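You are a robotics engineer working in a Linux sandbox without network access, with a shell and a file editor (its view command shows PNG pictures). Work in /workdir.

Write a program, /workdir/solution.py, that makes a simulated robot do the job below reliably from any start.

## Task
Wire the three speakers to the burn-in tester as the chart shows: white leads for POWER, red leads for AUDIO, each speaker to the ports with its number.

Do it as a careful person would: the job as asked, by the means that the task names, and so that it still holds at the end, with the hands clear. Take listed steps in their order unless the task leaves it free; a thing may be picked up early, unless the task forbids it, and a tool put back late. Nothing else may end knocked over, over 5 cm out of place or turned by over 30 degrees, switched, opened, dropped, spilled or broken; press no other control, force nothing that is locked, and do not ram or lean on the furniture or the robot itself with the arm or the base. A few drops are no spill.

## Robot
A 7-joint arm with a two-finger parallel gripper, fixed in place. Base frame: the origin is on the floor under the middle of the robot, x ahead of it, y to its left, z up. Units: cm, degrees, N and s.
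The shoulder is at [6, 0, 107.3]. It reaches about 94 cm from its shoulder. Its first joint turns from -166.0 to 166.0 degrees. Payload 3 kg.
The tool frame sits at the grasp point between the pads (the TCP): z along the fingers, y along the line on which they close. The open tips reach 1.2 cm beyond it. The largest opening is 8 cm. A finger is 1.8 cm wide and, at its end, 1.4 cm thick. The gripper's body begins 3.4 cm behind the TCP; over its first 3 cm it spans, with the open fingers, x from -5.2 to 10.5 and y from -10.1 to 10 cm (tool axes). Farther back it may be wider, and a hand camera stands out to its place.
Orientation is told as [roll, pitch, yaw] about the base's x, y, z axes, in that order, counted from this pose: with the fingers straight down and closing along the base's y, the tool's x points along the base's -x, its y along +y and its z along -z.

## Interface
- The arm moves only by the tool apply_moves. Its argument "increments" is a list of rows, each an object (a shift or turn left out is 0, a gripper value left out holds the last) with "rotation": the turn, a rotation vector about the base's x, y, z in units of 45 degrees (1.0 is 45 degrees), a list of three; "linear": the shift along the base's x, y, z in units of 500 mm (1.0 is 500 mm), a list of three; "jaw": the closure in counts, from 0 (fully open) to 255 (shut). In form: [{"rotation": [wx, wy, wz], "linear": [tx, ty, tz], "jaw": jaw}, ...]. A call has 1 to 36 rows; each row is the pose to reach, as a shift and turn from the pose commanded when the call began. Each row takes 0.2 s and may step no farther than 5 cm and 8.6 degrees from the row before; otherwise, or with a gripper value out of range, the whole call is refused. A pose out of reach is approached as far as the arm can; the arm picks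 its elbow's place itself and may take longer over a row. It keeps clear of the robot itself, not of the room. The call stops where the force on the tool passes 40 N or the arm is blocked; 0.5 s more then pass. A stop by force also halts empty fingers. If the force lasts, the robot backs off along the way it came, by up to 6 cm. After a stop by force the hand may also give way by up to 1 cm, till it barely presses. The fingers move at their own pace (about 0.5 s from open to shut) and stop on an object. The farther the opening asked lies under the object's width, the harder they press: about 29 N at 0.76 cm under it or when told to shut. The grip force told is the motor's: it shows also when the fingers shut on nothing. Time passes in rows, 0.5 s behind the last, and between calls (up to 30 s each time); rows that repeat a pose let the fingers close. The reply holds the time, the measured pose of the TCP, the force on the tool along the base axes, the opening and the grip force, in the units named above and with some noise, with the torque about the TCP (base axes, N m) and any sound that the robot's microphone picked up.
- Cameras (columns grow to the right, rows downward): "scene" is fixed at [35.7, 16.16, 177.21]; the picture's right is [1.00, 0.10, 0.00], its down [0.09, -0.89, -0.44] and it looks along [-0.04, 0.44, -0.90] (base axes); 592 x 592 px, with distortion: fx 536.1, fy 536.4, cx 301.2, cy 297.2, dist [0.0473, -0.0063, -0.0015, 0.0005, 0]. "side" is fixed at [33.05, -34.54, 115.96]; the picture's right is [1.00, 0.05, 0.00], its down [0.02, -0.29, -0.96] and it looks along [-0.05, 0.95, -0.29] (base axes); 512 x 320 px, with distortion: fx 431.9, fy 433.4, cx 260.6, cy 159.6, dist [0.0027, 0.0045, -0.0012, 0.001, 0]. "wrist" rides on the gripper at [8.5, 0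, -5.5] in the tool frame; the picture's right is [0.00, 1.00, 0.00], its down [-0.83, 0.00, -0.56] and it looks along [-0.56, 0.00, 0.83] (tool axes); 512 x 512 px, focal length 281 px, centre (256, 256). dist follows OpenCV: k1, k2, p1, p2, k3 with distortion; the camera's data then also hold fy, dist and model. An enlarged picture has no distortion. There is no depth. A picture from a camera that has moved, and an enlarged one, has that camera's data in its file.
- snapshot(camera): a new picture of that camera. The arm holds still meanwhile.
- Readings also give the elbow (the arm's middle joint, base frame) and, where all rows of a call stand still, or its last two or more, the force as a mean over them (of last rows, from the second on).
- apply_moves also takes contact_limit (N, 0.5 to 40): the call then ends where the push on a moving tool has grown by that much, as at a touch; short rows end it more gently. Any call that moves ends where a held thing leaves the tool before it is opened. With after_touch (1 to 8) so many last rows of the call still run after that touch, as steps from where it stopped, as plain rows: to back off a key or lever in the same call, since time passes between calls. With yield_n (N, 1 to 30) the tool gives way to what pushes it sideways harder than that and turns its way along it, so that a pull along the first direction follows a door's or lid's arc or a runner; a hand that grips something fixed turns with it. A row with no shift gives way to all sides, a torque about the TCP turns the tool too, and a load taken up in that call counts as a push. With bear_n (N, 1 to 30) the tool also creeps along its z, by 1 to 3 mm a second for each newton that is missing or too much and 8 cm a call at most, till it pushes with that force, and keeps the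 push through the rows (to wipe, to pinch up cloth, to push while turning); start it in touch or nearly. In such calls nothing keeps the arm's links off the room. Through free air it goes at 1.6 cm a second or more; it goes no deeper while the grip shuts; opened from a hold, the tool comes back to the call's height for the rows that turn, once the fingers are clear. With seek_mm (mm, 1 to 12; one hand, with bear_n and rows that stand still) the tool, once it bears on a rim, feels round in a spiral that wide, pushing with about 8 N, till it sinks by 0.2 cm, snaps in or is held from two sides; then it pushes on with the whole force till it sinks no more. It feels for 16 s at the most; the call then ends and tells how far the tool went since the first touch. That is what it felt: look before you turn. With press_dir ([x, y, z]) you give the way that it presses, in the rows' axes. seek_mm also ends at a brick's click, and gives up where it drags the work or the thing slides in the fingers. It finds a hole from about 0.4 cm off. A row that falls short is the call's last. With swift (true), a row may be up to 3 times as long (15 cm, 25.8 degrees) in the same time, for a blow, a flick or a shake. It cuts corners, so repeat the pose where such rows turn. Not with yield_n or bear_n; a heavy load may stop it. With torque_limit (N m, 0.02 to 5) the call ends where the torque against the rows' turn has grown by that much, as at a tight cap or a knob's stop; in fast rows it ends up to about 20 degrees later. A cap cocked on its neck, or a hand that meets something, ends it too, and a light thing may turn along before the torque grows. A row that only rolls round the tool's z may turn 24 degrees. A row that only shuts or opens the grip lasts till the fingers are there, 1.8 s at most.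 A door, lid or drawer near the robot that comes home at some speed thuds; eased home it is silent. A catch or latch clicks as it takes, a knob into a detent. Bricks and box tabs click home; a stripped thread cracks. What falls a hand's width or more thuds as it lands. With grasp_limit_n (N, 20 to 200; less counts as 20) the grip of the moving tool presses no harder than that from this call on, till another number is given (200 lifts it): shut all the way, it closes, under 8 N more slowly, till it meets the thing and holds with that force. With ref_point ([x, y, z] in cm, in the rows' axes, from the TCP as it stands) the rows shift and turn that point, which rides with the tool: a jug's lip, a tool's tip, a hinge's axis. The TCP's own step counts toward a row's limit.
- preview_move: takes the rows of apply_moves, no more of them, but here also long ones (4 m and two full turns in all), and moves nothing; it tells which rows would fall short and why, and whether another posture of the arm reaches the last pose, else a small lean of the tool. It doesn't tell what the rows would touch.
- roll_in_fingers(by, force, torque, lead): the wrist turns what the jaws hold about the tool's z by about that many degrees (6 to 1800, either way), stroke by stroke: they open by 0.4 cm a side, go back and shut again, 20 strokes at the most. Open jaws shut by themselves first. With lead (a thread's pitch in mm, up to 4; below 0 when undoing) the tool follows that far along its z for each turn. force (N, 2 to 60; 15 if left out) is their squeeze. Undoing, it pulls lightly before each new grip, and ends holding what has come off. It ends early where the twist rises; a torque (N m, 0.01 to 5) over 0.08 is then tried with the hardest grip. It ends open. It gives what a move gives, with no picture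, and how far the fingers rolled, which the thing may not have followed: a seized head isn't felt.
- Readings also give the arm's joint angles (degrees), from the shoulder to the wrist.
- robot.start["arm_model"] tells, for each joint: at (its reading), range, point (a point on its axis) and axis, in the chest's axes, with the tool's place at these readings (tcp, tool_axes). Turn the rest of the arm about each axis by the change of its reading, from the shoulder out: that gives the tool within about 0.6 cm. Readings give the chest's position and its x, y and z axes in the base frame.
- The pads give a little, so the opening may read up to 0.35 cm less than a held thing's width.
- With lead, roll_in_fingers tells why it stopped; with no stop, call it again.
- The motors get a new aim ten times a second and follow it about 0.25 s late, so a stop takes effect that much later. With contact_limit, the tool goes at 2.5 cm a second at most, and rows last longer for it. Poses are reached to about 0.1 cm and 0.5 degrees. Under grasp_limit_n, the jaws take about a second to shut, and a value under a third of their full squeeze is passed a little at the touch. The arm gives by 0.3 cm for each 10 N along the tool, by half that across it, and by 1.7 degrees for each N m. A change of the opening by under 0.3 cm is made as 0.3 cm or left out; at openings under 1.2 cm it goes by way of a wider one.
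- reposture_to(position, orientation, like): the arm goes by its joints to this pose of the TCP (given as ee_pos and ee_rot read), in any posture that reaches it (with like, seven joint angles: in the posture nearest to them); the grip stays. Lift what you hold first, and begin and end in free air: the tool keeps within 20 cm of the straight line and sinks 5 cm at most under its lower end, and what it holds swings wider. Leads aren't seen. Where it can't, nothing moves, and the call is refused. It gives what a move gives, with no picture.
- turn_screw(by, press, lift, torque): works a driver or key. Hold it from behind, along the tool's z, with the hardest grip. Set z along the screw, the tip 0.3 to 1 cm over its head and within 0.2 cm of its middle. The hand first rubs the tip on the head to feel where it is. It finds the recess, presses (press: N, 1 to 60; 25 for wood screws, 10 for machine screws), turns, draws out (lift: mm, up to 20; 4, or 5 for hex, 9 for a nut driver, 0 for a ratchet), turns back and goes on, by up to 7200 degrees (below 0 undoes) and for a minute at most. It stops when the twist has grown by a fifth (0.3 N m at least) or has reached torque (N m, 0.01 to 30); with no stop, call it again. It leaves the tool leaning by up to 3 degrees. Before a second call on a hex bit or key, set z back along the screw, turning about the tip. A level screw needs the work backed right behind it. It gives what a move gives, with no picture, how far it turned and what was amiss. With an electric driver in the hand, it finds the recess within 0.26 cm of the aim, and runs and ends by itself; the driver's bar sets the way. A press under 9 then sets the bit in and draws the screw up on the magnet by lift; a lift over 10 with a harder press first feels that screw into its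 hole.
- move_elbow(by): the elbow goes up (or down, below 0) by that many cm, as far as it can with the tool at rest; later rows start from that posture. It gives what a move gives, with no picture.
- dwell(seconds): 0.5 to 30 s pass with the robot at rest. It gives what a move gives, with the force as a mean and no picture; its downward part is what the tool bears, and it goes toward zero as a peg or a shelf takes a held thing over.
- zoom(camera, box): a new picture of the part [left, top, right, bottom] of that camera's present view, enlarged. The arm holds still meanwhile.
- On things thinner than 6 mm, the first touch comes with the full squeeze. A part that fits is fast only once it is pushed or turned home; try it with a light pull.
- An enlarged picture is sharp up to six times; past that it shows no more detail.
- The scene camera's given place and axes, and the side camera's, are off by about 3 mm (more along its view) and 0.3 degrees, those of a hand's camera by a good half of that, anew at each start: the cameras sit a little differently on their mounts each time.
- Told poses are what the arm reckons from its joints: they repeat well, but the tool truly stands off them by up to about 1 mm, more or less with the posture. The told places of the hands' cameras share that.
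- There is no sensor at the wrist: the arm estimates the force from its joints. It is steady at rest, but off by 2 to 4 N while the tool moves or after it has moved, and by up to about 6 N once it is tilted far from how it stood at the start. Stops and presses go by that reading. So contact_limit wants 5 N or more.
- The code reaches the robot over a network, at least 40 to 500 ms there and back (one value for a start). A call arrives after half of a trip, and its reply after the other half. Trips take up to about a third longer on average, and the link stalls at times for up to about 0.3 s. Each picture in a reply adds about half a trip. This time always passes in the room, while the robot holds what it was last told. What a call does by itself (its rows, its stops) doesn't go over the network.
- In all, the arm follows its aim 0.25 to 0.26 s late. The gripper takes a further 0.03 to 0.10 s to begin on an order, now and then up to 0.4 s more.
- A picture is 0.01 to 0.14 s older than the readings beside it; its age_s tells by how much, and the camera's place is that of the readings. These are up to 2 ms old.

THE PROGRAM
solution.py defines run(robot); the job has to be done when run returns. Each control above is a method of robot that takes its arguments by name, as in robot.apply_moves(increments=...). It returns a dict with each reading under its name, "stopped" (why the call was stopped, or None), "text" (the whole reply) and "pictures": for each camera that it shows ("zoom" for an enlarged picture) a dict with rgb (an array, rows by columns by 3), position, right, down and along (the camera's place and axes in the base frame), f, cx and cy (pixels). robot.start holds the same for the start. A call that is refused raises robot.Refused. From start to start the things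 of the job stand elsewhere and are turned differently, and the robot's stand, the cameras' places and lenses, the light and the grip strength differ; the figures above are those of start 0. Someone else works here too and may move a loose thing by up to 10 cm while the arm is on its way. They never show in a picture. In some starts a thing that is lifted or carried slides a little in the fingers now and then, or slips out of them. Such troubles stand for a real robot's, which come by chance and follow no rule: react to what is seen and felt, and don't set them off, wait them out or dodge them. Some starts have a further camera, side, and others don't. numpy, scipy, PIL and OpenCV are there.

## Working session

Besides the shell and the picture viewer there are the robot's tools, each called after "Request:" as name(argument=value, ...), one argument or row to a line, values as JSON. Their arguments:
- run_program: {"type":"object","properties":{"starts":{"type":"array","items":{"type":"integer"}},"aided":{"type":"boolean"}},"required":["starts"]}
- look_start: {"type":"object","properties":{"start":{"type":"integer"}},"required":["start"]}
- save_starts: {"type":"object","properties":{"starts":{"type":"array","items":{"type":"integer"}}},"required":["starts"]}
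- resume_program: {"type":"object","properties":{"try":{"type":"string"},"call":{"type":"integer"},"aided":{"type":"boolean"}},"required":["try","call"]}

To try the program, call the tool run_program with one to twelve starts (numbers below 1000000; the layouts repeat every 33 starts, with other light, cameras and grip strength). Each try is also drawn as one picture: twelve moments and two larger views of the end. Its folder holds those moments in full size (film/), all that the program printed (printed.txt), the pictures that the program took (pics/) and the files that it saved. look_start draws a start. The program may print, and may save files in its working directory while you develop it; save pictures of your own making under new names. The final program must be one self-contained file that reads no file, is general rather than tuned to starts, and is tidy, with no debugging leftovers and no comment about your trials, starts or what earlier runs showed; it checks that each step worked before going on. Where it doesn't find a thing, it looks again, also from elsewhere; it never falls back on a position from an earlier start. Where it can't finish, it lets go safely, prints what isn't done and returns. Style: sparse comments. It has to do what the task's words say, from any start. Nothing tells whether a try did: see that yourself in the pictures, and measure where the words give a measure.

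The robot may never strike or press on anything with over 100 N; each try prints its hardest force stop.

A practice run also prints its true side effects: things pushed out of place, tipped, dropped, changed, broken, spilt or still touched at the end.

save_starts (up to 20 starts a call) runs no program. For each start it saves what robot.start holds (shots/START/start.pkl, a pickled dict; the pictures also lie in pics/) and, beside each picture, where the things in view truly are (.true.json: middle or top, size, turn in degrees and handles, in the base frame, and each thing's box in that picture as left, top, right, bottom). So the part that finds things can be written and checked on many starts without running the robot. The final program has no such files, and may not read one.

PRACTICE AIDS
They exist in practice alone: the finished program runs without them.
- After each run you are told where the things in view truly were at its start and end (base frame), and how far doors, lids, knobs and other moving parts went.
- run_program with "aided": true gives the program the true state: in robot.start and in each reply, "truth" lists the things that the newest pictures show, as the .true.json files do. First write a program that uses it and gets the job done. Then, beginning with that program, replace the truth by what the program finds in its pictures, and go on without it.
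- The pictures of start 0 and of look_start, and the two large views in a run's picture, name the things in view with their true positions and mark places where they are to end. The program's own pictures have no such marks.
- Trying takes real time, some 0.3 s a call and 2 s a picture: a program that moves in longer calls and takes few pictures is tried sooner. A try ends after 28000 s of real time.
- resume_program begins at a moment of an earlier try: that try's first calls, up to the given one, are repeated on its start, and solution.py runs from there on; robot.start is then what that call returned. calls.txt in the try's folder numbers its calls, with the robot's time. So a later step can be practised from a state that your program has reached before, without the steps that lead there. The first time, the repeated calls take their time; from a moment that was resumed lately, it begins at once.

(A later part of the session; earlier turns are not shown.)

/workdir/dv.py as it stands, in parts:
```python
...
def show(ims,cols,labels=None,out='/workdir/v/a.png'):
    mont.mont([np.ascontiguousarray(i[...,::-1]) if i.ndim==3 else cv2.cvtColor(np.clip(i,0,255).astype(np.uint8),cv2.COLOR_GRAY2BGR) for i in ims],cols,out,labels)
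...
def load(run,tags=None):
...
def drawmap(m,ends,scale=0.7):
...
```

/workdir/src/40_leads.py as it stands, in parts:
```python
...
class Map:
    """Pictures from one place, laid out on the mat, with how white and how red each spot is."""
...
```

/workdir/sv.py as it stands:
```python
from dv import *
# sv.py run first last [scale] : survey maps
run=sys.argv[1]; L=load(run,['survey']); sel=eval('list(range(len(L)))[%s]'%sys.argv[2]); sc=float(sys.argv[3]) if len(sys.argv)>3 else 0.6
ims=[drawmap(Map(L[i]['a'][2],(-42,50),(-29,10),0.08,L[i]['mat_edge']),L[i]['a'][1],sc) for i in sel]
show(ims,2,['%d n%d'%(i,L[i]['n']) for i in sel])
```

Request:
run_program(
  starts=[7,21,20,31,5,11,19,22],
)

```text
start 7: the program ran to its end; ended at 493 s after 370 calls; force stops 0; side effects: audio lead a on the floor; audio lead b on the floor; picture: runs/016_start7/film.png
truly, at the start (base frame, cm): white power lead middle [64.8, 28.3, 74.5]; wide white plug middle [56.3, 39.4, 74.4], turned 56.0 degrees; slim white plug middle [65.5, 14.1, 74.4], turned 170.0 degrees; red audio lead middle [53.4, 5.7, 74.2]; red plug middle [53.2, 21.1, 74.5], turned 1.0 degrees; red plug middle [53.5, -9.7, 74.5], turned -179.0 degrees; white power lead middle [68.8, 41.5, 74.4]; wide white plug middle [66.5, 56.4, 74.4], turned 8.0 degrees; slim white plug middle [70.5, 26.6, 74.4], turned -177.0 degrees; red audio lead middle [59.5, 13.2, 74.2]; red plug middle [59.1, 28.6, 74.5], turned 1.0 degrees; red plug middle [59.7, -2.2, 74.5], turned -179.0 degrees; white power lead middle [68.9, 43.3, 74.2]; wide white plug middle [72.2, 58.1, 74.4], turned -11.0 degrees; slim white plug middle [65.6, 28.6, 74.4], turned 171.0 degrees; red audio lead middle [62.0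, 1.7, 74.2]
truly, at the end (base frame, cm): white power lead middle [61.1, 38.4, 74.9]; wide white plug middle [73.0, 32.5, 76.9], turned -89.0 degrees; slim white plug middle [56.7, 51.3, 74.4], turned -7.0 degrees; red audio lead middle [62.7, 8.3, 75.1]; red plug middle [61.3, -5.6, 74.5], turned -169.0 degrees; red plug middle [73.3, 15.5, 77.0], turned -84.0 degrees; white power lead middle [62.4, 44.1, 74.9]; wide white plug middle [73.1, 37.2, 77.0], turned -90.0 degrees; slim white plug middle [61.2, 57.4, 74.4], turned -20.0 degrees; red audio lead middle [61.8, 4.6, 74.9]; red plug middle [73.3, 10.9, 77.0], turned -90.0 degrees; red plug middle [60.0, -8.8, 74.5], turned -163.0 degrees; white power lead middle [48.6, 21.2, 74.5]; wide white plug middle [52.2, 8.4, 74.8], turned 26.0 degrees; slim white plug middle [53.9, 33.7, 74.6], turned 128.0 degrees; red audio lead middle [59.3, 45.7, 0.6]
4 of 12

start 21: the program ran to its end; ended at 920 s after 521 calls; force stops 0; side effects: none; picture: runs/016_start21/film.png
truly, at the start (base frame, cm): white power lead middle [7.7, 51.2, 74.2]; wide white plug middle [-2.3, 62.6, 74.4], turned 41.0 degrees; slim white plug middle [17.5, 39.8, 74.4], turned -139.0 degrees; red audio lead middle [32.0, 32.9, 74.3]; red plug middle [21.1, 43.7, 74.5], turned 46.0 degrees; red plug middle [42.7, 21.8, 74.5], turned -136.0 degrees; white power lead middle [24.0, 58.3, 74.4]; wide white plug middle [13.6, 69.2, 74.4], turned 50.0 degrees; slim white plug middle [33.3, 46.5, 74.4], turned -142.0 degrees; red audio lead middle [31.9, 46.2, 74.8]; red plug middle [20.9, 37.1, 74.5], turned -33.0 degrees; red plug middle [45.6, 45.2, 74.5], turned 59.0 degrees; white power lead middle [19.9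, 60.3, 74.2]; wide white plug middle [6.7, 67.7, 74.4], turned 60.0 degrees; slim white plug middle [33.0, 52.9, 74.4], turned -120.0 degrees; red audio lead middle [36.5, 46.9, 74.4]
truly, at the end (base frame, cm): white power lead middle [30.2, 50.4, 78.6]; wide white plug middle [28.4, 60.7, 77.0], turned -43.0 degrees; slim white plug middle [37.7, 51.4, 83.7], turned -45.0 degrees; red audio lead middle [28.2, 50.2, 79.8]; red plug middle [37.3, 52.2, 77.0], turned -45.0 degrees; red plug middle [32.6, 56.8, 83.8], turned -45.0 degrees; white power lead middle [16.2, 61.6, 79.2]; wide white plug middle [21.9, 67.3, 77.0], turned -44.0 degrees; slim white plug middle [21.8, 67.2, 83.8], turned -45.0 degrees; red audio lead middle [34.5, 43.3, 79.6]; red plug middle [40.6, 49.0, 77.0], turned -45.0 degrees; red plug middle [40.6, 49.0, 83.8], turned -45.0 degrees; white power lead middle [23.0, 55.2, 79.6]; wide white plug middle [25.2, 63.9, 77.0], turned -41.0 degrees; slim white plug middle [29.7, 59.4, 83.8], turned -46.0 degrees; red audio lead middle [23.4, 56.2, 78.3]
12 of 12

start 20: the program ran to its end; ended at 931 s after 662 calls; force stops 0; side effects: none; picture: runs/016_start20/film.png
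truly, at the start (base frame, cm): white power lead middle [5.6, 51.6, 74.2]; wide white plug middle [-5.2, 62.2, 74.4], turned 45.0 degrees; slim white plug middle [16.3, 41.0, 74.4], turned -135.0 degrees; red audio lead middle [37.6, 28.8, 74.2]; red plug middle [24.5, 36.9, 74.5], turned 58.0 degrees; red plug middle [50.7, 20.6, 74.5], turned -122.0 degrees; white power lead middle [22.8, 60.7, 74.4]; wide white plug middle [13.8, 72.9, 74.7], turned 38.0 degrees; slim white plug middle [31.6, 48.6, 74.4], turned -144.0 degrees; red audio lead middle [35.1, 53.4, 74.4]; red plug middle [25.0, 65.1, 74.5], turned 41.0 degrees; red plug middle [46.3, 42.9, 74.5], turned -132.0 degrees; white power lead middle [17.4, 67.3, 74.2]; wide white plug middle [9.9, 80.5, 74.4], turned 30.0 degrees; slim white plug middle [24.9, 54.3, 74.4], turned -148.0 degrees; red audio lead middle [34.6, 41.4, 74.2]
truly, at the end (base frame, cm): white power lead middle [15.6, 37.5, 66.2]; wide white plug middle [14.7, 37.5, 51.6], turned 165.0 degrees; slim white plug middle [22.3, 40.1, 74.6], turned -72.0 degrees; red audio lead middle [23.4, 57.0, 78.3]; red plug middle [34.1, 55.5, 77.0], turned -46.0 degrees; red plug middle [24.7, 64.8, 83.8], turned -45.0 degrees; white power lead middle [15.9, 62.4, 78.3]; wide white plug middle [22.0, 67.3, 77.0], turned -44.0 degrees; slim white plug middle [21.8, 67.3, 83.8], turned -46.0 degrees; red audio lead middle [27.7, 52.5, 79.3]; red plug middle [37.4, 52.3, 77.0], turned -46.0 degrees; red plug middle [32.6, 56.8, 83.8], turned -45.0 degrees; white power lead middle [21.9, 56.4, 79.3]; wide white plug middle [25.2, 64.1, 77.0], turned -44.0 degrees; slim white plug middle [29.7, 59.4, 83.8], turned -46.0 degrees; red audio lead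 middle [34.5, 42.9, 79.9]
11 of 12

start 31: the program ran to its end; ended at 783 s after 528 calls; force stops 0; side effects: none; picture: runs/016_start31/film.png
truly, at the start (base frame, cm): white power lead middle [40.8, 48.5, 74.2]; wide white plug middle [40.5, 63.6, 74.4], turned 1.0 degrees; slim white plug middle [41.1, 33.5, 74.4], turned -179.0 degrees; red audio lead middle [48.3, 1.7, 74.2]; red plug middle [46.0, 17.0, 74.5], turned 8.0 degrees; red plug middle [50.5, -13.5, 74.5], turned -172.0 degrees; white power lead middle [45.8, 47.7, 74.2]; wide white plug middle [45.9, 62.8, 74.4], turned 0.0 degrees; slim white plug middle [45.7, 32.6, 74.4], turned 180.0 degrees; red audio lead middle [53.0, 18.0, 74.2]; red plug middle [55.7, 33.2, 74.5], turned -10.0 degrees; red plug middle [50.4, 2.8, 74.5], turned 170.0 degrees; white power lead middle [60.4, 38.0, 74.2]; wide white plug middle [64.2, 52.6, 74.4], turned -15.0 degrees; slim white plug middle [56.5, 23.5, 74.4], turned 165.0 degrees; red audio lead middle [64.9, 2.8, 74.2]
truly, at the end (base frame, cm): white power lead middle [55.6, 33.7, 78.3]; wide white plug middle [63.1, 37.5, 77.0], turned -89.0 degrees; slim white plug middle [63.0, 30.9, 83.8], turned -91.0 degrees; red audio lead middle [54.9, 15.8, 79.6]; red plug middle [63.3, 15.9, 77.0], turned -91.0 degrees; red plug middle [63.3, 15.9, 83.8], turned -90.0 degrees; white power lead middle [56.5, 24.7, 78.9]; wide white plug middle [63.1, 32.9, 77.0], turned -89.0 degrees; slim white plug middle [63.0, 19.6, 83.8], turned -88.0 degrees; red audio lead middle [55.6, 31.9, 79.5]; red plug middle [63.3, 38.3, 83.8], turned -89.0 degrees; red plug middle [63.3, 25.1, 77.0], turned -89.0 degrees; white power lead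 middle [55.1, 42.1, 79.0]; wide white plug middle [63.1, 42.1, 77.0], turned -89.0 degrees; slim white plug middle [63.0, 42.1, 83.8], turned -90.0 degrees; red audio lead middle [56.8, 21.0, 79.5]
12 of 12

start 5: the program ran to its end; ended at 619 s after 444 calls; force stops 0; side effects: none; picture: runs/016_start5/film.png
truly, at the start (base frame, cm): white power lead middle [16.5, 58.2, 74.2]; wide white plug middle [6.6, 69.7, 74.4], turned 41.0 degrees; slim white plug middle [26.3, 46.9, 74.4], turned -139.0 degrees; red audio lead middle [37.9, 38.2, 74.2]; red plug middle [28.4, 50.4, 74.5], turned 38.0 degrees; red plug middle [47.4, 26.1, 74.5], turned -142.0 degrees; white power lead middle [12.9, 64.9, 74.2]; wide white plug middle [2.1, 75.6, 74.4], turned 46.0 degrees; slim white plug middle [23.5, 54.4, 74.4], turned -135.0 degrees; red audio lead middle [37.8, 55.4, 74.3]; red plug middle [27.4, 66.7, 74.5], turned 43.0 degrees; red plug middle [48.3, 44.1, 74.5], turned -137.0 degrees; white power lead middle [31.0, 68.4, 74.2]; wide white plug middle [21.4, 80.1, 74.4], turned 34.0 degrees; slim white plug middle [42.5, 59.0, 74.4], turned -121.0 degrees; red audio lead middle [42.2, 42.1, 74.2]
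truly, at the end (base frame, cm): white power lead middle [30.1, 62.3, 79.8]; wide white plug middle [32.3, 71.1, 76.9], turned -43.0 degrees; slim white plug middle [36.8, 66.4, 83.9], turned -45.0 degrees; red audio lead middle [35.2, 57.8, 80.3]; red plug middle [44.4, 59.3, 77.0], turned -45.0 degrees; red plug middle [39.7, 63.9, 83.8], turned -45.0 degrees; white power lead middle [23.4, 68.5, 79.1]; wide white plug middle [29.0, 74.3, 76.9], turned -43.0 degrees; slim white plug middle [28.9, 74.3, 83.8], turned -45.0 degrees; red audio lead middle [41.9, 49.8, 79.5]; red plug middle [47.7, 56.0, 83.8], turned -45.0 degrees; red plug middle [47.7, 56.1, 77.0], turned -45.0 degrees; white power lead middle [36.1, 57.7, 79.4]; wide white plug middle [35.5, 67.9, 77.0], turned 135.0 degrees; slim white plug middle [44.8, 58.5, 83.8], turned 135.0 degrees; red audio lead middle [30.5, 63.3, 78.7]
12 of 12

start 11: the program ran to its end; ended at 1006 s after 676 calls; force stops 0; side effects: none; picture: runs/016_start11/film.png
truly, at the start (base frame, cm): white power lead middle [37.2, 45.0, 74.2]; wide white plug middle [38.4, 60.1, 74.4], turned -5.0 degrees; slim white plug middle [35.9, 30.0, 74.4], turned 175.0 degrees; red audio lead middle [51.3, 18.0, 74.2]; red plug middle [51.6, 33.4, 74.5], turned -1.0 degrees; red plug middle [50.9, 2.6, 74.5], turned 179.0 degrees; white power lead middle [42.3, 44.2, 74.2]; wide white plug middle [42.1, 59.3, 74.4], turned 1.0 degrees; slim white plug middle [42.4, 29.2, 74.4], turned -179.0 degrees; red audio lead middle [43.6, 6.2, 74.2]; red plug middle [43.4, 21.6, 74.5], turned 1.0 degrees; red plug middle [43.9, -9.2, 74.5], turned -179.0 degrees; white power lead middle [54.6, 29.5, 74.2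]; wide white plug middle [56.4, 44.6, 74.4], turned -6.0 degrees; slim white plug middle [52.9, 14.6, 74.4], turned 173.0 degrees; red audio lead middle [55.6, 15.3, 74.2]
truly, at the end (base frame, cm): white power lead middle [50.3, 28.1, 79.2]; wide white plug middle [58.1, 32.5, 76.9], turned -89.0 degrees; slim white plug middle [58.0, 26.0, 83.9], turned -90.0 degrees; red audio lead middle [50.3, 20.4, 80.0]; red plug middle [58.3, 15.5, 77.0], turned -90.0 degrees; red plug middle [58.3, 22.1, 83.8], turned -90.0 degrees; white power lead middle [50.0, 37.0, 79.0]; wide white plug middle [58.0, 37.1, 76.9], turned -88.0 degrees; slim white plug middle [57.9, 37.1, 83.8], turned -90.0 degrees; red audio lead middle [49.8, 10.8, 79.7]; red plug middle [58.3, 10.9, 77.0], turned -90.0 degrees; red plug middle [58.3, 10.9, 83.8], turned -90.0 degrees; white power lead middle [51.6, 19.7, 79.7]; wide white plug middle [58.1, 27.9, 77.0], turned 90.0 degrees; slim white plug middle [57.9, 14.7, 83.9], turned 90.0 degrees; red audio lead middle [44.4, 18.0, 75.9]
11 of 12

start 19: the program ran to its end; ended at 821 s after 592 calls; force stops 0; side effects: none; picture: runs/016_start19/film.png
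truly, at the start (base frame, cm): white power lead middle [10.1, 48.1, 74.2]; wide white plug middle [-0.9, 58.5, 74.4], turned 47.0 degrees; slim white plug middle [21.0, 37.8, 74.4], turned -133.0 degrees; red audio lead middle [48.1, 21.7, 74.4]; red plug middle [34.8, 29.4, 74.6], turned 58.0 degrees; red plug middle [61.7, 14.4, 74.5], turned -119.0 degrees; white power lead middle [28.8, 52.3, 74.2]; wide white plug middle [17.4, 62.4, 74.4], turned 49.0 degrees; slim white plug middle [40.0, 42.4, 74.4], turned -132.0 degrees; red audio lead middle [40.8, 24.4, 74.2]; red plug middle [30.6, 36.0, 74.5], turned 41.0 degrees; red plug middle [50.9, 12.8, 74.5], turned -139.0 degrees; white power lead middle [17.8, 58.1, 74.2]; wide white plug middle [10.1, 71.2, 74.4], turned 30.0 degrees; slim white plug middle [25.4, 45.2, 74.4], turned -150.0 degrees; red audio lead middle [45.6, 42.5, 74.3]
truly, at the end (base frame, cm): white power lead middle [37.1, 43.5, 78.8]; wide white plug middle [35.5, 53.7, 77.0], turned -44.0 degrees; slim white plug middle [44.7, 44.3, 83.8], turned -45.0 degrees; red audio lead middle [31.2, 48.0, 78.9]; red plug middle [41.2, 48.4, 77.0], turned 135.0 degrees; red plug middle [31.8, 57.7, 83.8], turned 135.0 degrees; white power lead middle [23.1, 55.1, 78.6]; wide white plug middle [29.1, 60.2, 77.0], turned -42.0 degrees; slim white plug middle [28.8, 60.2, 83.8], turned -49.0 degrees; red audio lead middle [35.2, 43.2, 79.9]; red plug middle [44.4, 45.1, 77.0], turned -45.0 degrees; red plug middle [39.7, 49.7, 83.8], turned -45.0 degrees; white power lead middle [30.4, 48.2, 79.3]; wide white plug middle [32.3, 57.0, 76.9], turned -44.0 degrees; slim white plug middle [36.8, 52.3, 83.8], turned -46.0 degrees; red audio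 lead middle [41.9, 35.6, 79.8]
12 of 12

start 22: the program ran to its end; ended at 987 s after 575 calls; force stops 0; side effects: none; picture: runs/016_start22/film.png
truly, at the start (base frame, cm): white power lead middle [24.1, 56.5, 74.2]; wide white plug middle [13.9, 67.6, 74.4], turned 42.0 degrees; slim white plug middle [34.2, 45.4, 74.4], turned -138.0 degrees; red audio lead middle [62.0, 33.7, 74.5]; red plug middle [60.0, 48.9, 74.5], turned -179.0 degrees; red plug middle [67.1, 19.3, 74.5], turned 28.0 degrees; white power lead middle [29.0, 66.8, 74.4]; wide white plug middle [23.2, 80.7, 74.4], turned 24.0 degrees; slim white plug middle [35.1, 53.1, 74.4], turned -152.0 degrees; red audio lead middle [50.7, 38.2, 74.3]; red plug middle [41.3, 50.4, 74.5], turned 35.0 degrees; red plug middle [60.5, 26.3, 74.5], turned -140.0 degrees; white power lead middle [28.9, 67.5, 74.2]; wide white plug middle [18.3, 78.2, 74.4], turned 35.0 degrees; slim white plug middle [39.3, 56.8, 74.4], turned -148.0 degrees; red audio lead middle [54.1, 53.2, 74.7]
truly, at the end (base frame, cm): white power lead middle [33.6, 60.3, 75.0]; wide white plug middle [46.0, 64.4, 76.9], turned -46.0 degrees; slim white plug middle [19.6, 63.3, 74.5], turned 71.0 degrees; red audio lead middle [50.6, 43.1, 75.0]; red plug middle [56.5, 30.2, 74.5], turned 47.0 degrees; red plug middle [55.1, 55.8, 77.0], turned 135.0 degrees; white power lead middle [30.6, 62.7, 74.9]; wide white plug middle [42.9, 67.6, 77.0], turned -45.0 degrees; slim white plug middle [17.9, 67.8, 74.4], turned 47.0 degrees; red audio lead middle [57.6, 39.7, 75.0]; red plug middle [58.3, 52.5, 77.0], turned -45.0 degrees; red plug middle [67.3, 28.9, 74.5], turned -125.0 degrees; white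 power lead middle [27.2, 68.1, 74.8]; wide white plug middle [39.6, 70.9, 76.9], turned -45.0 degrees; slim white plug middle [16.2, 76.1, 74.4], turned 31.0 degrees; red audio lead middle [54.1, 53.1, 74.2]
5 of 12
```

```bash
cd /workdir && cat > lg.sh <<'E'
#!/bin/sh
awk '/ job /{if(!J)next} / (held|close|hole|hang|inhand) /{next} / survey /{if(!S){printf "[S%d]\n",s++; next}} / push /{next} {print}' J=$J S=$S runs/$1/log.txt | sed 's/np.float64//g; s/array//g; s/\(\.[0-9]\)[0-9]*/\1/g; s/  */ /g; s/\[ /[/g; s/ \]/]/g; s/, .gap[^}]*}//; s/stopped in row.*//; s/^\([0-9]*\) t[0-9]* /\1 /' | tr -d "'(){:," | cut -c1-${2:-170} | awk '/^\[S/{printf "\n%s ",$0; next} {printf "%s; ",$0}'; echo
E
./lg.sh 016_start7; python3 sv.py 016_start7 0:10 0.55
```

```text
0 calibrated [-0.0 0.2 -0.2] 2.9 [0.0 -0.2 0.1] -0.2 0.1; 
[S0] 12 gripped red [-3.4 -15.3 1.4] 0.8; 31 pushed red tester 5 home; 
[S1] 40 shift 6.5 cost 3.9 link 8 at [-26.3 -3.3] course 84.3 flip 0 lean 30 [0.5 -17. 1.4] [-7.5 -17.] 90.0; 41 gripped cable [-26.3 -3.4 1.3] 0.1; 
[S2] 51 gripped wide [-9.8 -18.1 1.3] 1.5; 64 pushed wide tester 0 home; 
[S3] 72 close; 73 trouble the plug is no longer where it was seen None; 
[S4] 81 shift 1.2 cost 0.0 link 0 at [7.2 -12.2] course 78.6 flip 0 lean 0 [-7.5 -17. 1.2] [-7.5 -17.] 90.0; 82 gripped cable [7.2 -12.3 1.1] 0.8; 
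[S5] 91 gripped red [-6.5 -17.1 1.3] 0.9; 100 retry; 107 retry; 114 retry; 121 retry; 128 retry; 135 retry; 142 retry; 143 pushed red tester 4 blocked; 144 trouble the plug did not snap in None; 
[S6] 153 gripped red [4.2 -21.6 1.4] 0.8; 155 trouble the plug has shifted in the fingers None; 
[S7] 164 gripped red [16.9 -21.4 1.4] 0.8; 183 pushed red tester 4 home; 
[S8] 190 gripped wide [2.7 -15.0 1.4] 1.3; 210 regrip 0.0; 211 pushed wide tester 1 lost; 212 trouble the plug did not snap in None; 
[S9] 216 close; 217 trouble the plug is no longer where it was seen None; 
[S10] 221 close; 222 trouble the plug is no longer where it was seen None; 
[S11] 226 shift 2.8 cost 1.2 link 4 at [-7.5 -6.8] course 373.9 flip 0 lean 0 [-6. -19. 1.2] [-10. -19.] 90.0; 227 gripped cable [-7.5 -6.8 1.0] 0.2; 
[S12] 231 gripped wide [-14.6 -18.2 1.3] 1.5; 242 pushed wide tester 1 home; 
[S13] 244 stuck; 
[S14] 
```

View /workdir/v/a.png

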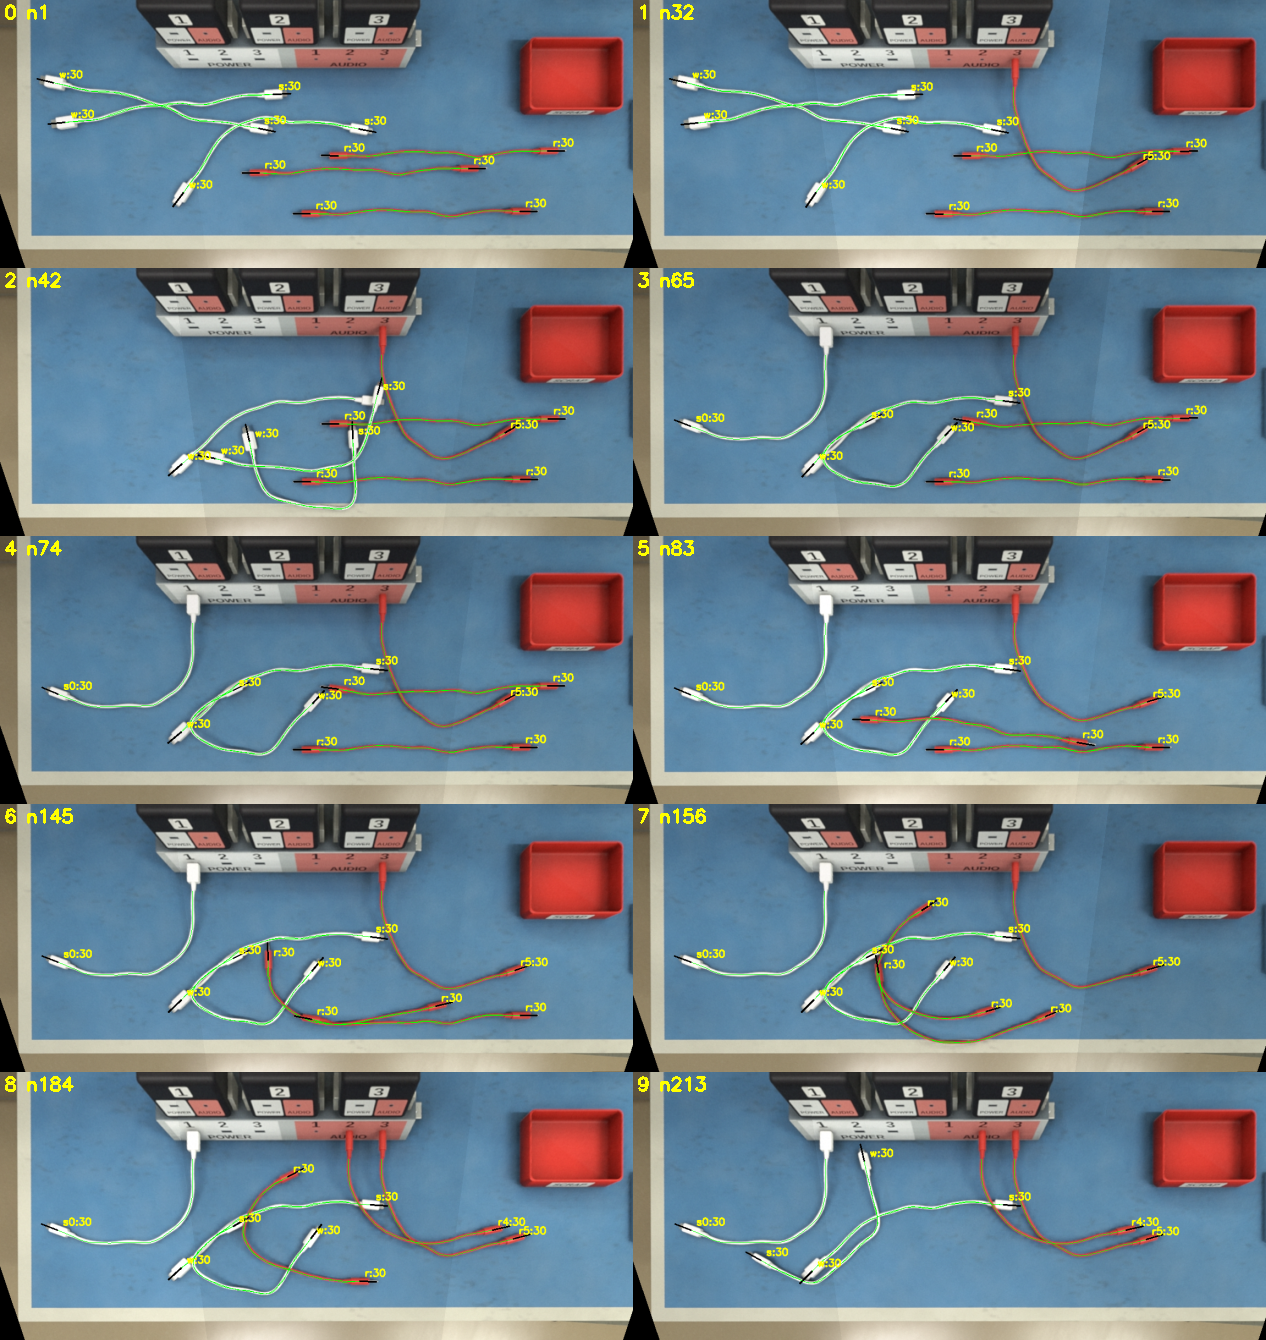

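```bash
cd /workdir && for s in 20 11 22; do echo "== $s"; ./lg.sh 016_start$s | sed 's/cost [0-9.]* link/L/; s/course [-0-9.]* //; s/pushed //g; s/gripped /g /g; s/trouble the /!/g; s/ None//g' | cut -c1-210; done
```

```text
== 20
0 calibrated [0.0 -0.0 0.0] 2.8 [-0.1 0.2 0.1] 0.0 0.2; 
[S0] 12 g red [0.8 -15.7 1.4] 0.8; 29 red tester 5 home; 
[S1] 38 shift 6.9 L 0 at [20.9 -1.3] flip 180 lean 15 [10. -19. 1.3] [-20. -19.] 90.0; 39 g cable [20.9 -1.3 1.3] 0.8; 
[S2] 49 g red [-18.9 -20.7 1.3] 0.8; 64 red tester 4 home; 
[S3] 71 shift 7.5 L 0 at [-23.1 -2.7] flip 0 lean 0 [-20. -17. 1.2] [-20. -17.] 90.0; 72 g cable [-23.1 -2.7 1.0] 1.6; 
[S4] 80 g wide [-18.7 -17.0 1.3] 1.5; 93 wide tester 0 home; 
[S5] 100 g wide [-29.9 -0.8 1.3] 1.5; 114 wide tester 1 home; 
[S6] 120 g wide [-27.7 -24.1 1.4] 1.5; 134 wide tester 2 home; 
[S7] 139 g red [11.4 -20.8 1.3] 0.8; 158 red tester 3 home; 
[S8] 167 g slim [-18.5 -23.2 1.3] 1.1; 182 regrip 0.0; 183 slim speaker 2 lost; 184 !plug did not snap in; 
[S9] 193 g slim [-26.8 -19.8 1.3] 1.1; 204 slim speaker 1 home; 
[S10] 212 g slim [-32.4 -15.1 1.3] 1.1; 224 slim speaker 0 home; 
[S11] 231 g red [32.0 -13.7 1.3] 0.8; 247 red speaker 5 home; 
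[S12] 253 g red [26.0 -18.0 1.3] 0.8; 270 red speaker 4 home; 
[S13] 275 g red [20.3 -22.1 1.3] 0.8; 293 red speaker 3 home; 
[S14] 296 shift 2.4 L 0 at [19.7 -11.4] flip 180 lean 0 [11.0 -16.6 1.2] [11.0 -16.6] -68.0; 297 g cable [19.8 -11.3 1.1] 0.7; 
[S15] 300 trouble it found no way there; nothing moved; 
[S16] 303 trouble it found no way there; nothing moved; 
[S17] 306 shift 4.0 L 7 at [10.6 -16.2] flip 180 lean 0 [1.3 -21.8 1.2] [7.1 -18.6] -40.0; 307 g cable [10.6 -16.2 1.1] 0.2; 
[S18] 309 shift 3.5 L 4 at [4.6 -21.8] flip 180 lean 0 [3.9 -22.3 1.2] [7.4 -20.3] -54.0; 310 g cable [4.6 -21.8 1.0] 0.0; 311 !fingers missed the lead; 
[S19] 313 shift 4.2 L 7 at [2.3 -19.9] flip 180 lean 0 [1.3 -21.8 1.2] [7.1 -18.6] -40.0; 314 g cable [2.4 -19.9 1.0] 0.0; 315 !fingers missed the lead; 
[S20] 317 shift 5.8 L 10 at [1.8 -17.0] flip 0 lean 0 [-11.9 -17.5 1.2] [-21.8 -18.5] 96.0; 318 g cable [1.8 -17.1 1.1] 0.3; 
[S21] 320 shift 2.9 L 4 at [-11.2 -22.4] flip 0 lean 0 [-15.9 -19.9 1.2] [-19.9 -20.3] 96.0; 321 g cable [-11.2 -22.4 1.1] 0.3; 
[S22] 323 shift 2.1 L 4 at [-15.7 -19.3] flip 0 lean 0 [-11.7 -22.3 1.2] [-15.2 -20.3] 54.0; 324 g cable [-15.7 -19.3 1.0] 0.2; 
[S23] 326 shift 5.3 L 7 at [-9.4 -20.1] flip 180 lean 0 [1.3 -21.8 1.2] [7.1 -18.6] -40.0; 327 g cable [-9.4 -20.1 1.0] 0.2; 
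[S24] 329 shift 3.5 L 0 at [19.6  -20.9] flip 180 lean 0 [7.4 -20.3 1.2] [7.4 -20.3] -54.0; 330 g cable [19.6 -20.9 1.0] 0.7; 
[S25] 332 shift 1.8 L 0 at [7.0 -20.8] flip 180 lean 0 [7.4 -20.3 1.2] [7.4 -20.3] -54.0; 333 g cable [6.9 -20.9 1.0] 1.1; 
[S26] 335 shift 3.3 L 5 at [3.6 -24.5] flip 180 lean 0 [3.3 -21.6 1.2] [7.1 -18.6] -40.0; 336 g cable [3.7 -24.5 1.0] 0.2; 
[S27] 338 shift 5.5 L 4 at [4.0 -24.5] flip 0 lean 0 [5.7 -19.5 1.2] [9.0 -17.1] -54.0; 339 g cable [4.0 -24.6 1.0] 0.2; 
[S28] 341 shift 4.4 L 0 at [7.3 -20.5] flip 0 lean 0 [7.1 -18.6 1.2] [7.1 -18.6] -40.0; 342 g cable [7.3 -20.5 1.0] 1.1; 
[S29] 344 shift 7.4 L 0 at [6.7  -19.8] flip 0 lean 0 [7.1 -18.6 1.2] [7.1 -18.6] -40.0; 345 g cable [6.7 -19.7 1.0] 1.1; 
[S30] 
== 11
0 calibrated [-0.0 0.0 -0.3] 5.3 [0.2 -0.1 0.1] -0.2 0.2; 
[S0] 11 shift 5.0 L 0 at [-20.6 -3.2] flip 180 lean 15 [5. -13. 1.3] [5. -13.] 75.0; 12 g cable [-20.6 -3.2 1.3] 1.5; 
[S1] 24 g red [3.6 -16.1 1.4] 0.8; 41 red tester 5 home; 
[S2] 51 g wide [-34.2 -17.4 1.4] 1.5; 64 wide tester 0 home; 
[S3] 72 shift 3.9 L 0 at [20.6 -8.6] flip 180 lean 0 [27.5 -19. 1.2] [-2.5 -19.] 90.0; 73 g cable [20.6 -8.6 1.1] 0.8; 
[S4] 81 g red [-1.1 -17.3 1.4] 0.8; 100 red tester 4 home; 
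[S5] 107 g wide [-35.0 -21.3 1.4] 1.5; 122 wide tester 1 home; 
[S6] 127 shift 3.6 L 0 at [23.8 -5.0] flip 0 lean 0 [27.5 -11. 1.2] [27.5 -11.] -75.0; 128 g cable [23.8 -5.0 1.1] 0.8; 
[S7] 134 g red [-0.7 -19.1 1.4] 0.8; 156 red tester 3 home; 
[S8] 159 shift 3.6 L 4 at [8.6 -13.4] flip 0 lean 0 [1.3 -17.9 1.2] [-2.5 -19.] 105.0; 160 g cable [8.6 -13.4 1.1] 0.2; 
[S9] 162 shift 1.2 L 0 at [-2.4 -19.0] flip 0 lean 0 [-5. -19. 1.2] [-5. -19.] 105.0; 163 g cable [-2.4 -19.1 1.1] 0.8; 
[S10] 165 shift 0.8 L 0 at [-4.9 -19.1] flip 0 lean 0 [-7.5 -19. 1.2] [-7.5 -19.] 105.0; 166 g cable [-4.9 -19.1 1.1] 0.8; 
[S11] 168 shift 0.7 L 0 at [-7.5 -19.2] flip 0 lean 0 [-7.5 -19. 1.2] [-7.5 -19.] 105.0; 169 g cable [-7.5 -19.2 1.1] 0.8; 
[S12] 171 shift 3.8 L 0 at [-7.5 -19.1] flip 0 lean 0 [-7.5 -19. 1.2] [-7.5 -19.] 105.0; 172 g cable [-7.5 -19.2 1.1] 0.8; 
[S13] 174 shift 4.7 L 8 at [0.1 -18.5] flip 0 lean 0 [2.7 -16.9 1.2] [-5. -19.] 105.0; 175 g cable [0.1 -18.4 1.1] 0.2; 
[S14] 179 g wide [-3.7 -17.2 1.4] 1.5; 197 regrip 0.4; 205 wide tester 2 part way; 206 !plug did not snap in; 
[S15] 209 shift 3.7 L 4 at [1.3 -6.2] flip 0 lean 0 [1.3 -17.9 1.2] [-2.5 -19.] 105.0; 210 g cable [1.2 -6.2 1.1] 0.3; 
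[S16] 214 g wide [-1.3 -19.1 1.4] 1.5; 229 wide tester 2 home; 
[S17] 238 g slim [-25.7 -20.2 1.3] 1.1; 250 slim speaker 1 home; 
[S18] 258 g slim [-21.3 -22.5 1.3] 1.1; 271 slim speaker 2 home; 
[S19] 278 g slim [-32.8 -15.3 1.3] 1.1; 290 slim speaker 0 home; 
[S20] 296 g red [29.1 -14.8 1.3] 0.8; 312 red speaker 4 home; 
[S21] 317 g red [31.0 -19.6 1.3] 0.8; 335 red speaker 5 home; 
[S22] 338 trouble it found no way there; nothing moved; 
[S23] 341 trouble it found no way there; nothing moved; 
[S24] 344 shift 3.6 L 4 at [14.0 -20.4] flip 180 lean 0 [13.5 -19.5 1.2] [16.8 -17.1] -54.0; 345 g cable [13.9 -20.4 1.1] 0.2; 
[S25] 348 shift 4.7 L 7 at [10.9 -20.3] flip 180 lean 0 [9.1 -21.8 1.2] [14.9 -18.6] -40.0; 349 g cable [10.9 -20.4 1.1] 0.2; 
[S26] 352 trouble it found no way there; nothing moved; 
[S27] 355 shift 4.8 L 7 at [9.1 -22.1] flip 180 lean 0 [9.1 -21.8 1.2] [14.9 -18.6] -40.0; 356 g cable [9.2 -22.2 1.1] 0.2; 
[S28] 359 shift 7.0 L 4 at [12.1 -22.3] flip 180 lean 0 [13.5 -19.5 1.2] [16.8 -17.1] -54.0; 360 g cable [12.0 -22.4 1.1] 0.3; 
[S29] 363 shift 6.9 L 4 at [13.7 -19.9] flip 180 lean 0 [12.0 -21.3 1.2] [14.9 -18.6] -40.0; 364 g cable [13.6 -19.9 1.1] 0.2; 
[S30] 
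== 22
0 calibrated [0.0 0.0 0.2] 7.7 [0.4 -0.2 0.1] -0.0 0.1; 
[S0] 12 g wide [-32.2 -11.4 1.3] 1.5; 30 wide tester 0 home; 
[S1] 41 g wide [-30.6 -6.3 1.3] 1.5; 54 wide tester 1 home; 
[S2] 64 g wide [-27.7 -21.9 1.4] 1.5; 
[S3] 75 g red [3.9 -14.7 1.3] 0.8; 93 red tester 5 home; 
[S4] 101 g wide [-29.0 -21.8 1.3] 1.5; 113 wide tester 2 home; 
[S5] 119 shift 0.7 L 0 at [42.7 -18.2] flip 0 lean 0 [30. -19. 1.2] [30. -19.] -105.0; 120 g cable [42.7 -18.3 1.1] 0.8; 
[S6] 127 g red [28.7 -18.6 1.4] 0.8; 145 red tester 4 home; 
[S7] 149 shift 7.3 L 0 at [-18.6 -23.5] flip 0 lean 0 [-16.6 -21.7 1.2] [-16.6 -21.7] 82.0; 150 g cable [-18.6 -23.4 1.0] 1.1; 
[S8] 154 shift 9.4 L 4 at [-13.0 -22.0] flip 0 lean 0 [-12.7 -22.2 1.2] [-16.6 -21.7] 82.0; 155 g cable [-13.1 -22.0 1.1] 0.2; 
[S9] 159 shift 10.1 L 0 at [-16.8 -22.2] flip 0 lean 0 [-16.6 -21.7 1.2] [-16.6 -21.7] 82.0; 160 g cable [-16.8 -22.2 1.1] 1.1; 
[S10] 164 shift 11.0 L 7 at [-9.9 -21.5] flip 180 lean 0 [1.3 -21.8 1.2] [7.1 -18.6] -40.0; 165 g cable [-9.9 -21.4 1.0] 0.2; 
[S11] 169 shift 7.5 L 0 at [8.0 -23.9] flip 0 lean 0 [10.8 -19.4 1.2] [10.8 -19.4] -82.0; 170 g cable [8.0 -23.9 1.1] 1.1; 
[S12] 174 shift 6.8 L 0 at [10.8 -19.5] flip 0 lean 0 [10.8 -19.4 1.2] [10.8 -19.4] -82.0; 175 g cable [10.8 -19.5 1.1] 1.1; 
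[S13] 179 shift 8.0 L 4 at [7.1 -19.8] flip 0 lean 0 [6.9 -19.9 1.2] [10.8 -19.4] -82.0; 180 g cable [7.1 -19.9 1.1] 0.2; 
[S14] 184 shift 8.9 L 7 at [3.9 -20.4] flip 0 lean 0 [2.9 -20.4 1.2] [9.0 -17.1] -54.0; 185 g cable [3.9 -20.4 1.1] 0.2; 
[S15] 189 shift 10.0 L 0 at [9.8 -21.4] flip 0 lean 0 [10.8 -19.4 1.2] [10.8 -19.4] -82.0; 190 g cable [9.9 -21.4 1.0] 1.1; 
[S16] 194 shift 11.0 L 4 at [6.9 -19.8] flip 0 lean 0 [6.9 -19.9 1.2] [10.8 -19.4] -82.0; 195 g cable [7. -19.8 1.0] 0.2; 
[S17] 199 shift 11.9 L 7 at [4.0 -20.3] flip 0 lean 0 [2.9 -20.4 1.2] [9.0 -17.1] -54.0; 200 g cable [4.0 -20.3 1.0] 0.3; 
[S18] 204 shift 13.0 L 0 at [9.7 -21.4] flip 0 lean 0 [10.8 -19.4 1.2] [10.8 -19.4] -82.0; 205 g cable [9.7 -21.4 1.1] 1.1; 
[S19] 209 shift 13.7 L 10 at [1.1 -20.0] flip 180 lean 0 [1.5 -19.0 1.2] [11.0 -16.6] -68.0; 210 g cable [1.1 -20.0 1.1] 0.2; 
[S20] 214 shift 7.5 L 0 at [10.6 -24.1] flip 0 lean 0 [10.8 -19.4 1.2] [10.8 -19.4] -82.0; 215 g cable [10.7 -24.1 1.1] 1.1; 
[S21] 219 shift 14.0 L 4 at [6.8 -19.7] flip 0 lean 0 [6.9 -19.9 1.2] [10.8 -19.4] -82.0; 220 g cable [6.9 -19.8 1.1] 0.2; 
[S22] 224 shift 14.9 L 7 at [3.9 -20.2] flip 0 lean 0 [2.9 -20.4 1.2] [9.0 -17.1] -54.0; 225 g cable [4. -20.2 1.1] 0.3; 
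[S23] 229 shift 16.0 L 0 at [9.8 -21.4] flip 0 lean 0 [10.8 -19.4 1.2] [10.8 -19.4] -82.0; 230 g cable [9.8 -21.4 1.1] 1.1; 
[S24] 234 shift 16.9 L 10 at [1.0 -20.0] flip 180 lean 0 [1.5 -19.0 1.2] [11.0 -16.6] -68.0; 235 g cable [1.0 -20.0 1.0] 0.2; 
[S25] 239 shift 10.5 L 0 at [10.6 -24.1] flip 0 lean 0 [10.8 -19.4 1.2] [10.8 -19.4] -82.0; 240 g cable [10.6 -24.2 1.1] 1.1; 
[S26] 244 shift 17.0 L 4 at [6.8 -19.6] flip 0 lean 0 [6.9 -19.9 1.2] [10.8 -19.4] -82.0; 245 g cable [6.8 -19.7 1.0] 0.2; 
[S27] 249 shift 17.9 L 7 at [3.9 -20.2] flip 0 lean 0 [2.9 -20.4 1.2] [9.0 -17.1] -54.0; 250 g cable [3.9 -20.2 1.0] 0.2; 
[S28] 254 shift 16.9 L 12 at [-1.4 -19.1] flip 0 lean 0 [-14.7 -11.9 1.2] [-26.5 -10.3] 82.0; 255 g cable [-1.4 -19.1 1.1] 0.2; 
[S29] 259 shift 25.4 L 18 at [-7.1 -12.5] flip 0 lean 0 [-7.8 -11.9 1.2] [-23.2 -4.4] 54.0; 260 g cable [-7.1 -12.4 1.1] 0.2; 
[S30] 
```

```bash
cd /workdir && cat > sv2.py <<'E'
from dv import *
ims=[];lab=[]
for a in sys.argv[1:]:
    run,idx=a.split(':'); L=load(run,['survey'])
    for i in eval('[%s]'%idx):
        ims.append(drawmap(Map(L[i]['a'][2],(-42,50),(-29,10),0.08,L[i]['mat_edge']),L[i]['a'][1],0.42)); lab.append(run[9:]+':%d'%i)
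show(ims,3,lab)
E
python3 sv2.py 016_start20:9,14,15,20,25,30 016_start11:0,1,6,7,8,9,13,14,22,24 016_start22:0,3,7,8,12
```

```text
(no output)
```

View /workdir/v/a.png

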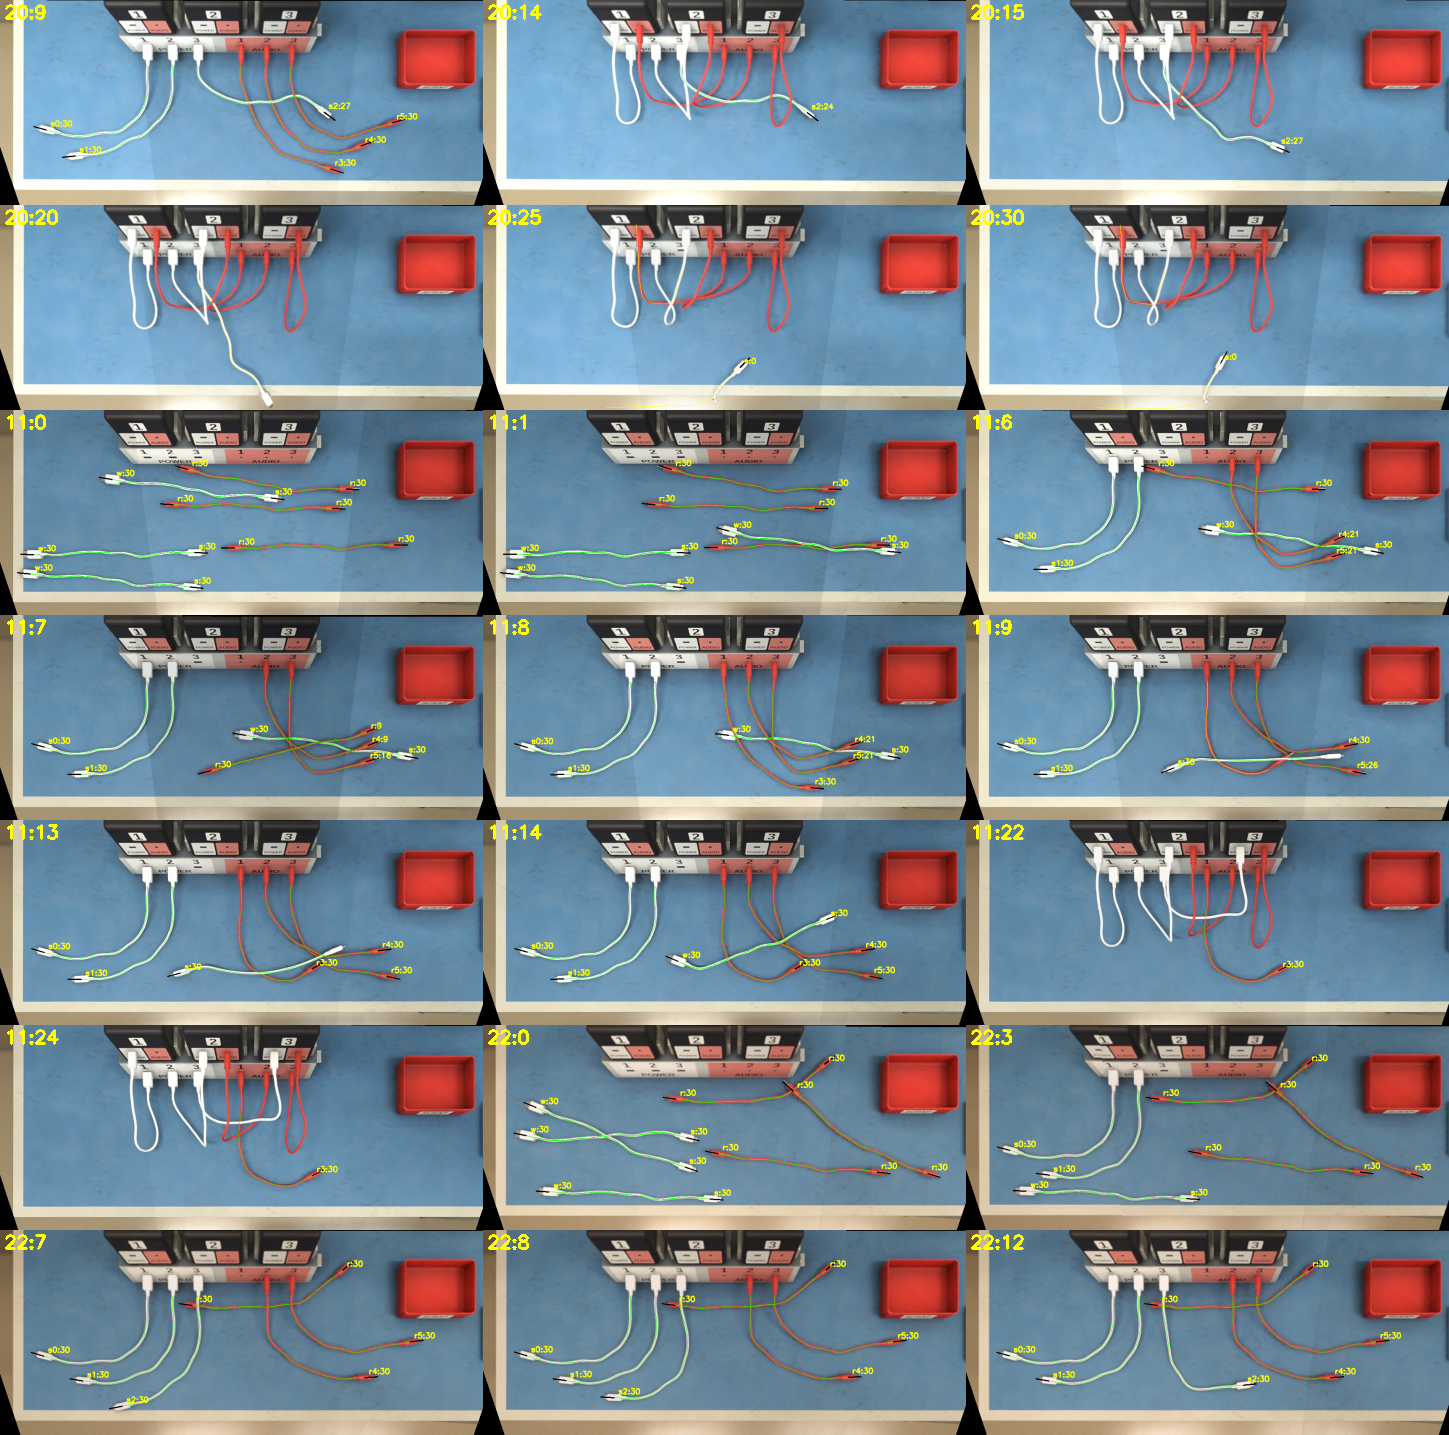

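```bash
cd /workdir && cat > pf.sh <<'E'
#!/bin/sh
# pf.sh run from to
awk -v a=$2 -v b=$3 '$1>=a && $1<=b && $3!="job" && $3!="survey"' runs/$1/log.txt | tr -d '[]' | awk '{if($3=="push")printf "(%s,%s,%s|%.0f,%.0f,%.0f) ",$4,$5,$6,$7,-$8,$9; else {$1="";$2=""; printf "{%s} ",substr($0,3,60)}}'; echo
E
chmod +x pf.sh; ./pf.sh 016_start20 166 184; ./pf.sh 016_start11 178 206; ./pf.sh 016_start7 90 107;  ./pf.sh 016_start7 189 211; grep -h trouble runs/016_*/log.txt | cut -d' ' -f4- | cut -c1-150 | sort | uniq -c; grep -n -i -B1 -A1 "refus\|no way" runs/016_start11/calls.txt | cut -c1-330 | head -8; grep -c . runs/016_start11/calls.txt; head -3 runs/016_start11/calls.txt
```

```text
{close (array(-0.19, -0.21), 0)} {gripped slim -18.5 -23.2 1.31 1.15} {held slim speaker} {inhand slim -0.02 None} {hole -0.04 0. -0.02 0.98} (-0.04,0.01,0.02|1,0,0) (-0.01,0.09,-0.02|1,1,0) (0.01,0.24,0.|1,0,-0) (-0.07,0.39,0.|1,1,-0) (-0.05,0.42,0.|1,4,-0) (-0.05,0.43,0.01|3,11,0) (-0.05,0.43,0.01|3,14,1) (-0.06,0.44,0.01|3,19,2) (-0.08,0.44,0.02|2,22,2) (-0.08,0.45,0.03|4,29,1) (-0.08,0.45,0.03|4,35,2) {regrip 0.00} {pushed slim speaker 2 lost} {trouble the plug did not snap in None} 
{close (array(-0.41, 0.22), -1)} {gripped wide -3.72 -17.24 1.44 1.55} {held wide tester} {inhand wide -0.10 None} {hole 0. 0. -0.04 0.55} (0.,-0.06,0.03|-0,0,-0) (-0.04,0.07,-0.02|-0,-0,-0) (-0.03,0.22,-0.03|0,-0,0) (-0.03,0.23,-0.03|2,3,1) (0.05,0.37,-0.04|2,5,1) (0.04,0.4,-0.04|3,6,2) (0.04,0.42,-0.04|3,12,3) (0.05,0.43,-0.02|2,14,0) (0.04,0.44,-0.01|4,18,1) (0.03,0.44,-0.|3,22,1) (0.03,0.45,-0.|3,25,2) (0.02,0.46,0.01|3,30,2) (0.02,0.47,0.02|3,32,2) (0.01,0.6,0.14|2,34,4) {regrip 0.44} (-0.02,1.04,0.06|0,4,-0) (-0.02,1.05,0.1|0,6,-0) (-0.02,1.06,0.18|2,12,1) (-0.02,1.07,0.18|2,16,2) (-0.02,1.07,0.2|2,18,2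) (-0.04,1.15,0.36|1,22,4) (0.04,2.09,0.28|-1,2,-0) {pushed wide tester 2 part way} {trouble the plug did not snap in None} 
{close (array(-0.42, -0.32), -1)} {gripped red -6.59 -17.14 1.37 0.90} {held red tester} {inhand red 0.45 None} {hole -0.04 0. 0.06 0.68} (-0.03,0.03,-0.02|-0,0,0) (0.04,0.14,-0.01|-1,1,0) (0.03,0.14,0.|-0,5,1) (0.04,0.15,0.01|0,12,2) (0.03,0.15,0.02|1,17,2) {retry} (-0.02,-0.01,0.|1,-0,-0) (-0.04,0.13,0.|1,0,0) (-0.03,0.13,0.01|1,4,1) (-0.03,0.14,0.02|1,10,1) (-0.03,0.14,0.02|1,14,2) (-0.04,0.14,0.03|2,18,2) {retry} 
{close (array( 0.07, -0.05), 1)} {gripped wide 2.72 -15.09 1.43 1.34} {held wide tester} {inhand wide 0.35 0.19} {hole -0.02 0. 0. 0.97} (0.02,-0.04,0.04|1,0,0) (-0.02,0.09,-0.01|1,0,-1) (-0.,0.24,-0.04|0,1,-1) (-0.03,0.42,-0.04|-0,1,-0) (-0.02,0.61,0.1|1,1,2) (-0.,0.63,0.12|1,6,0) (-0.,0.63,0.12|1,7,-1) (-0.,0.64,0.13|2,10,-2) (-0.01,0.64,0.14|3,16,-2) (-0.02,0.64,0.15|2,17,-4) (-0.04,0.65,0.15|3,23,-3) (-0.06,0.63,0.17|3,24,-4) (-0.05,0.65,0.23|1,28,-4) (-0.08,0.82,0.5|2,28,0) (-0.08,1.04,0.77|1,28,5) (-0.1,1.27,0.97|1,27,6) {regrip 0.00} {pushed wide tester 1 lost} 
     10 it found no way there; nothing moved None
      1 the arm did not get where it was sent stopped in row 5: the held thing left the tool; the commanded pose is now the measured one
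      3 the fingers missed the lead None
      4 the plug did not snap in None
      1 the plug has shifted in the fingers None
      3 the plug is no longer where it was seen None
673
1 4.8 s reposture_to
2 6.4 s apply_moves
3 6.5 s zoom
```

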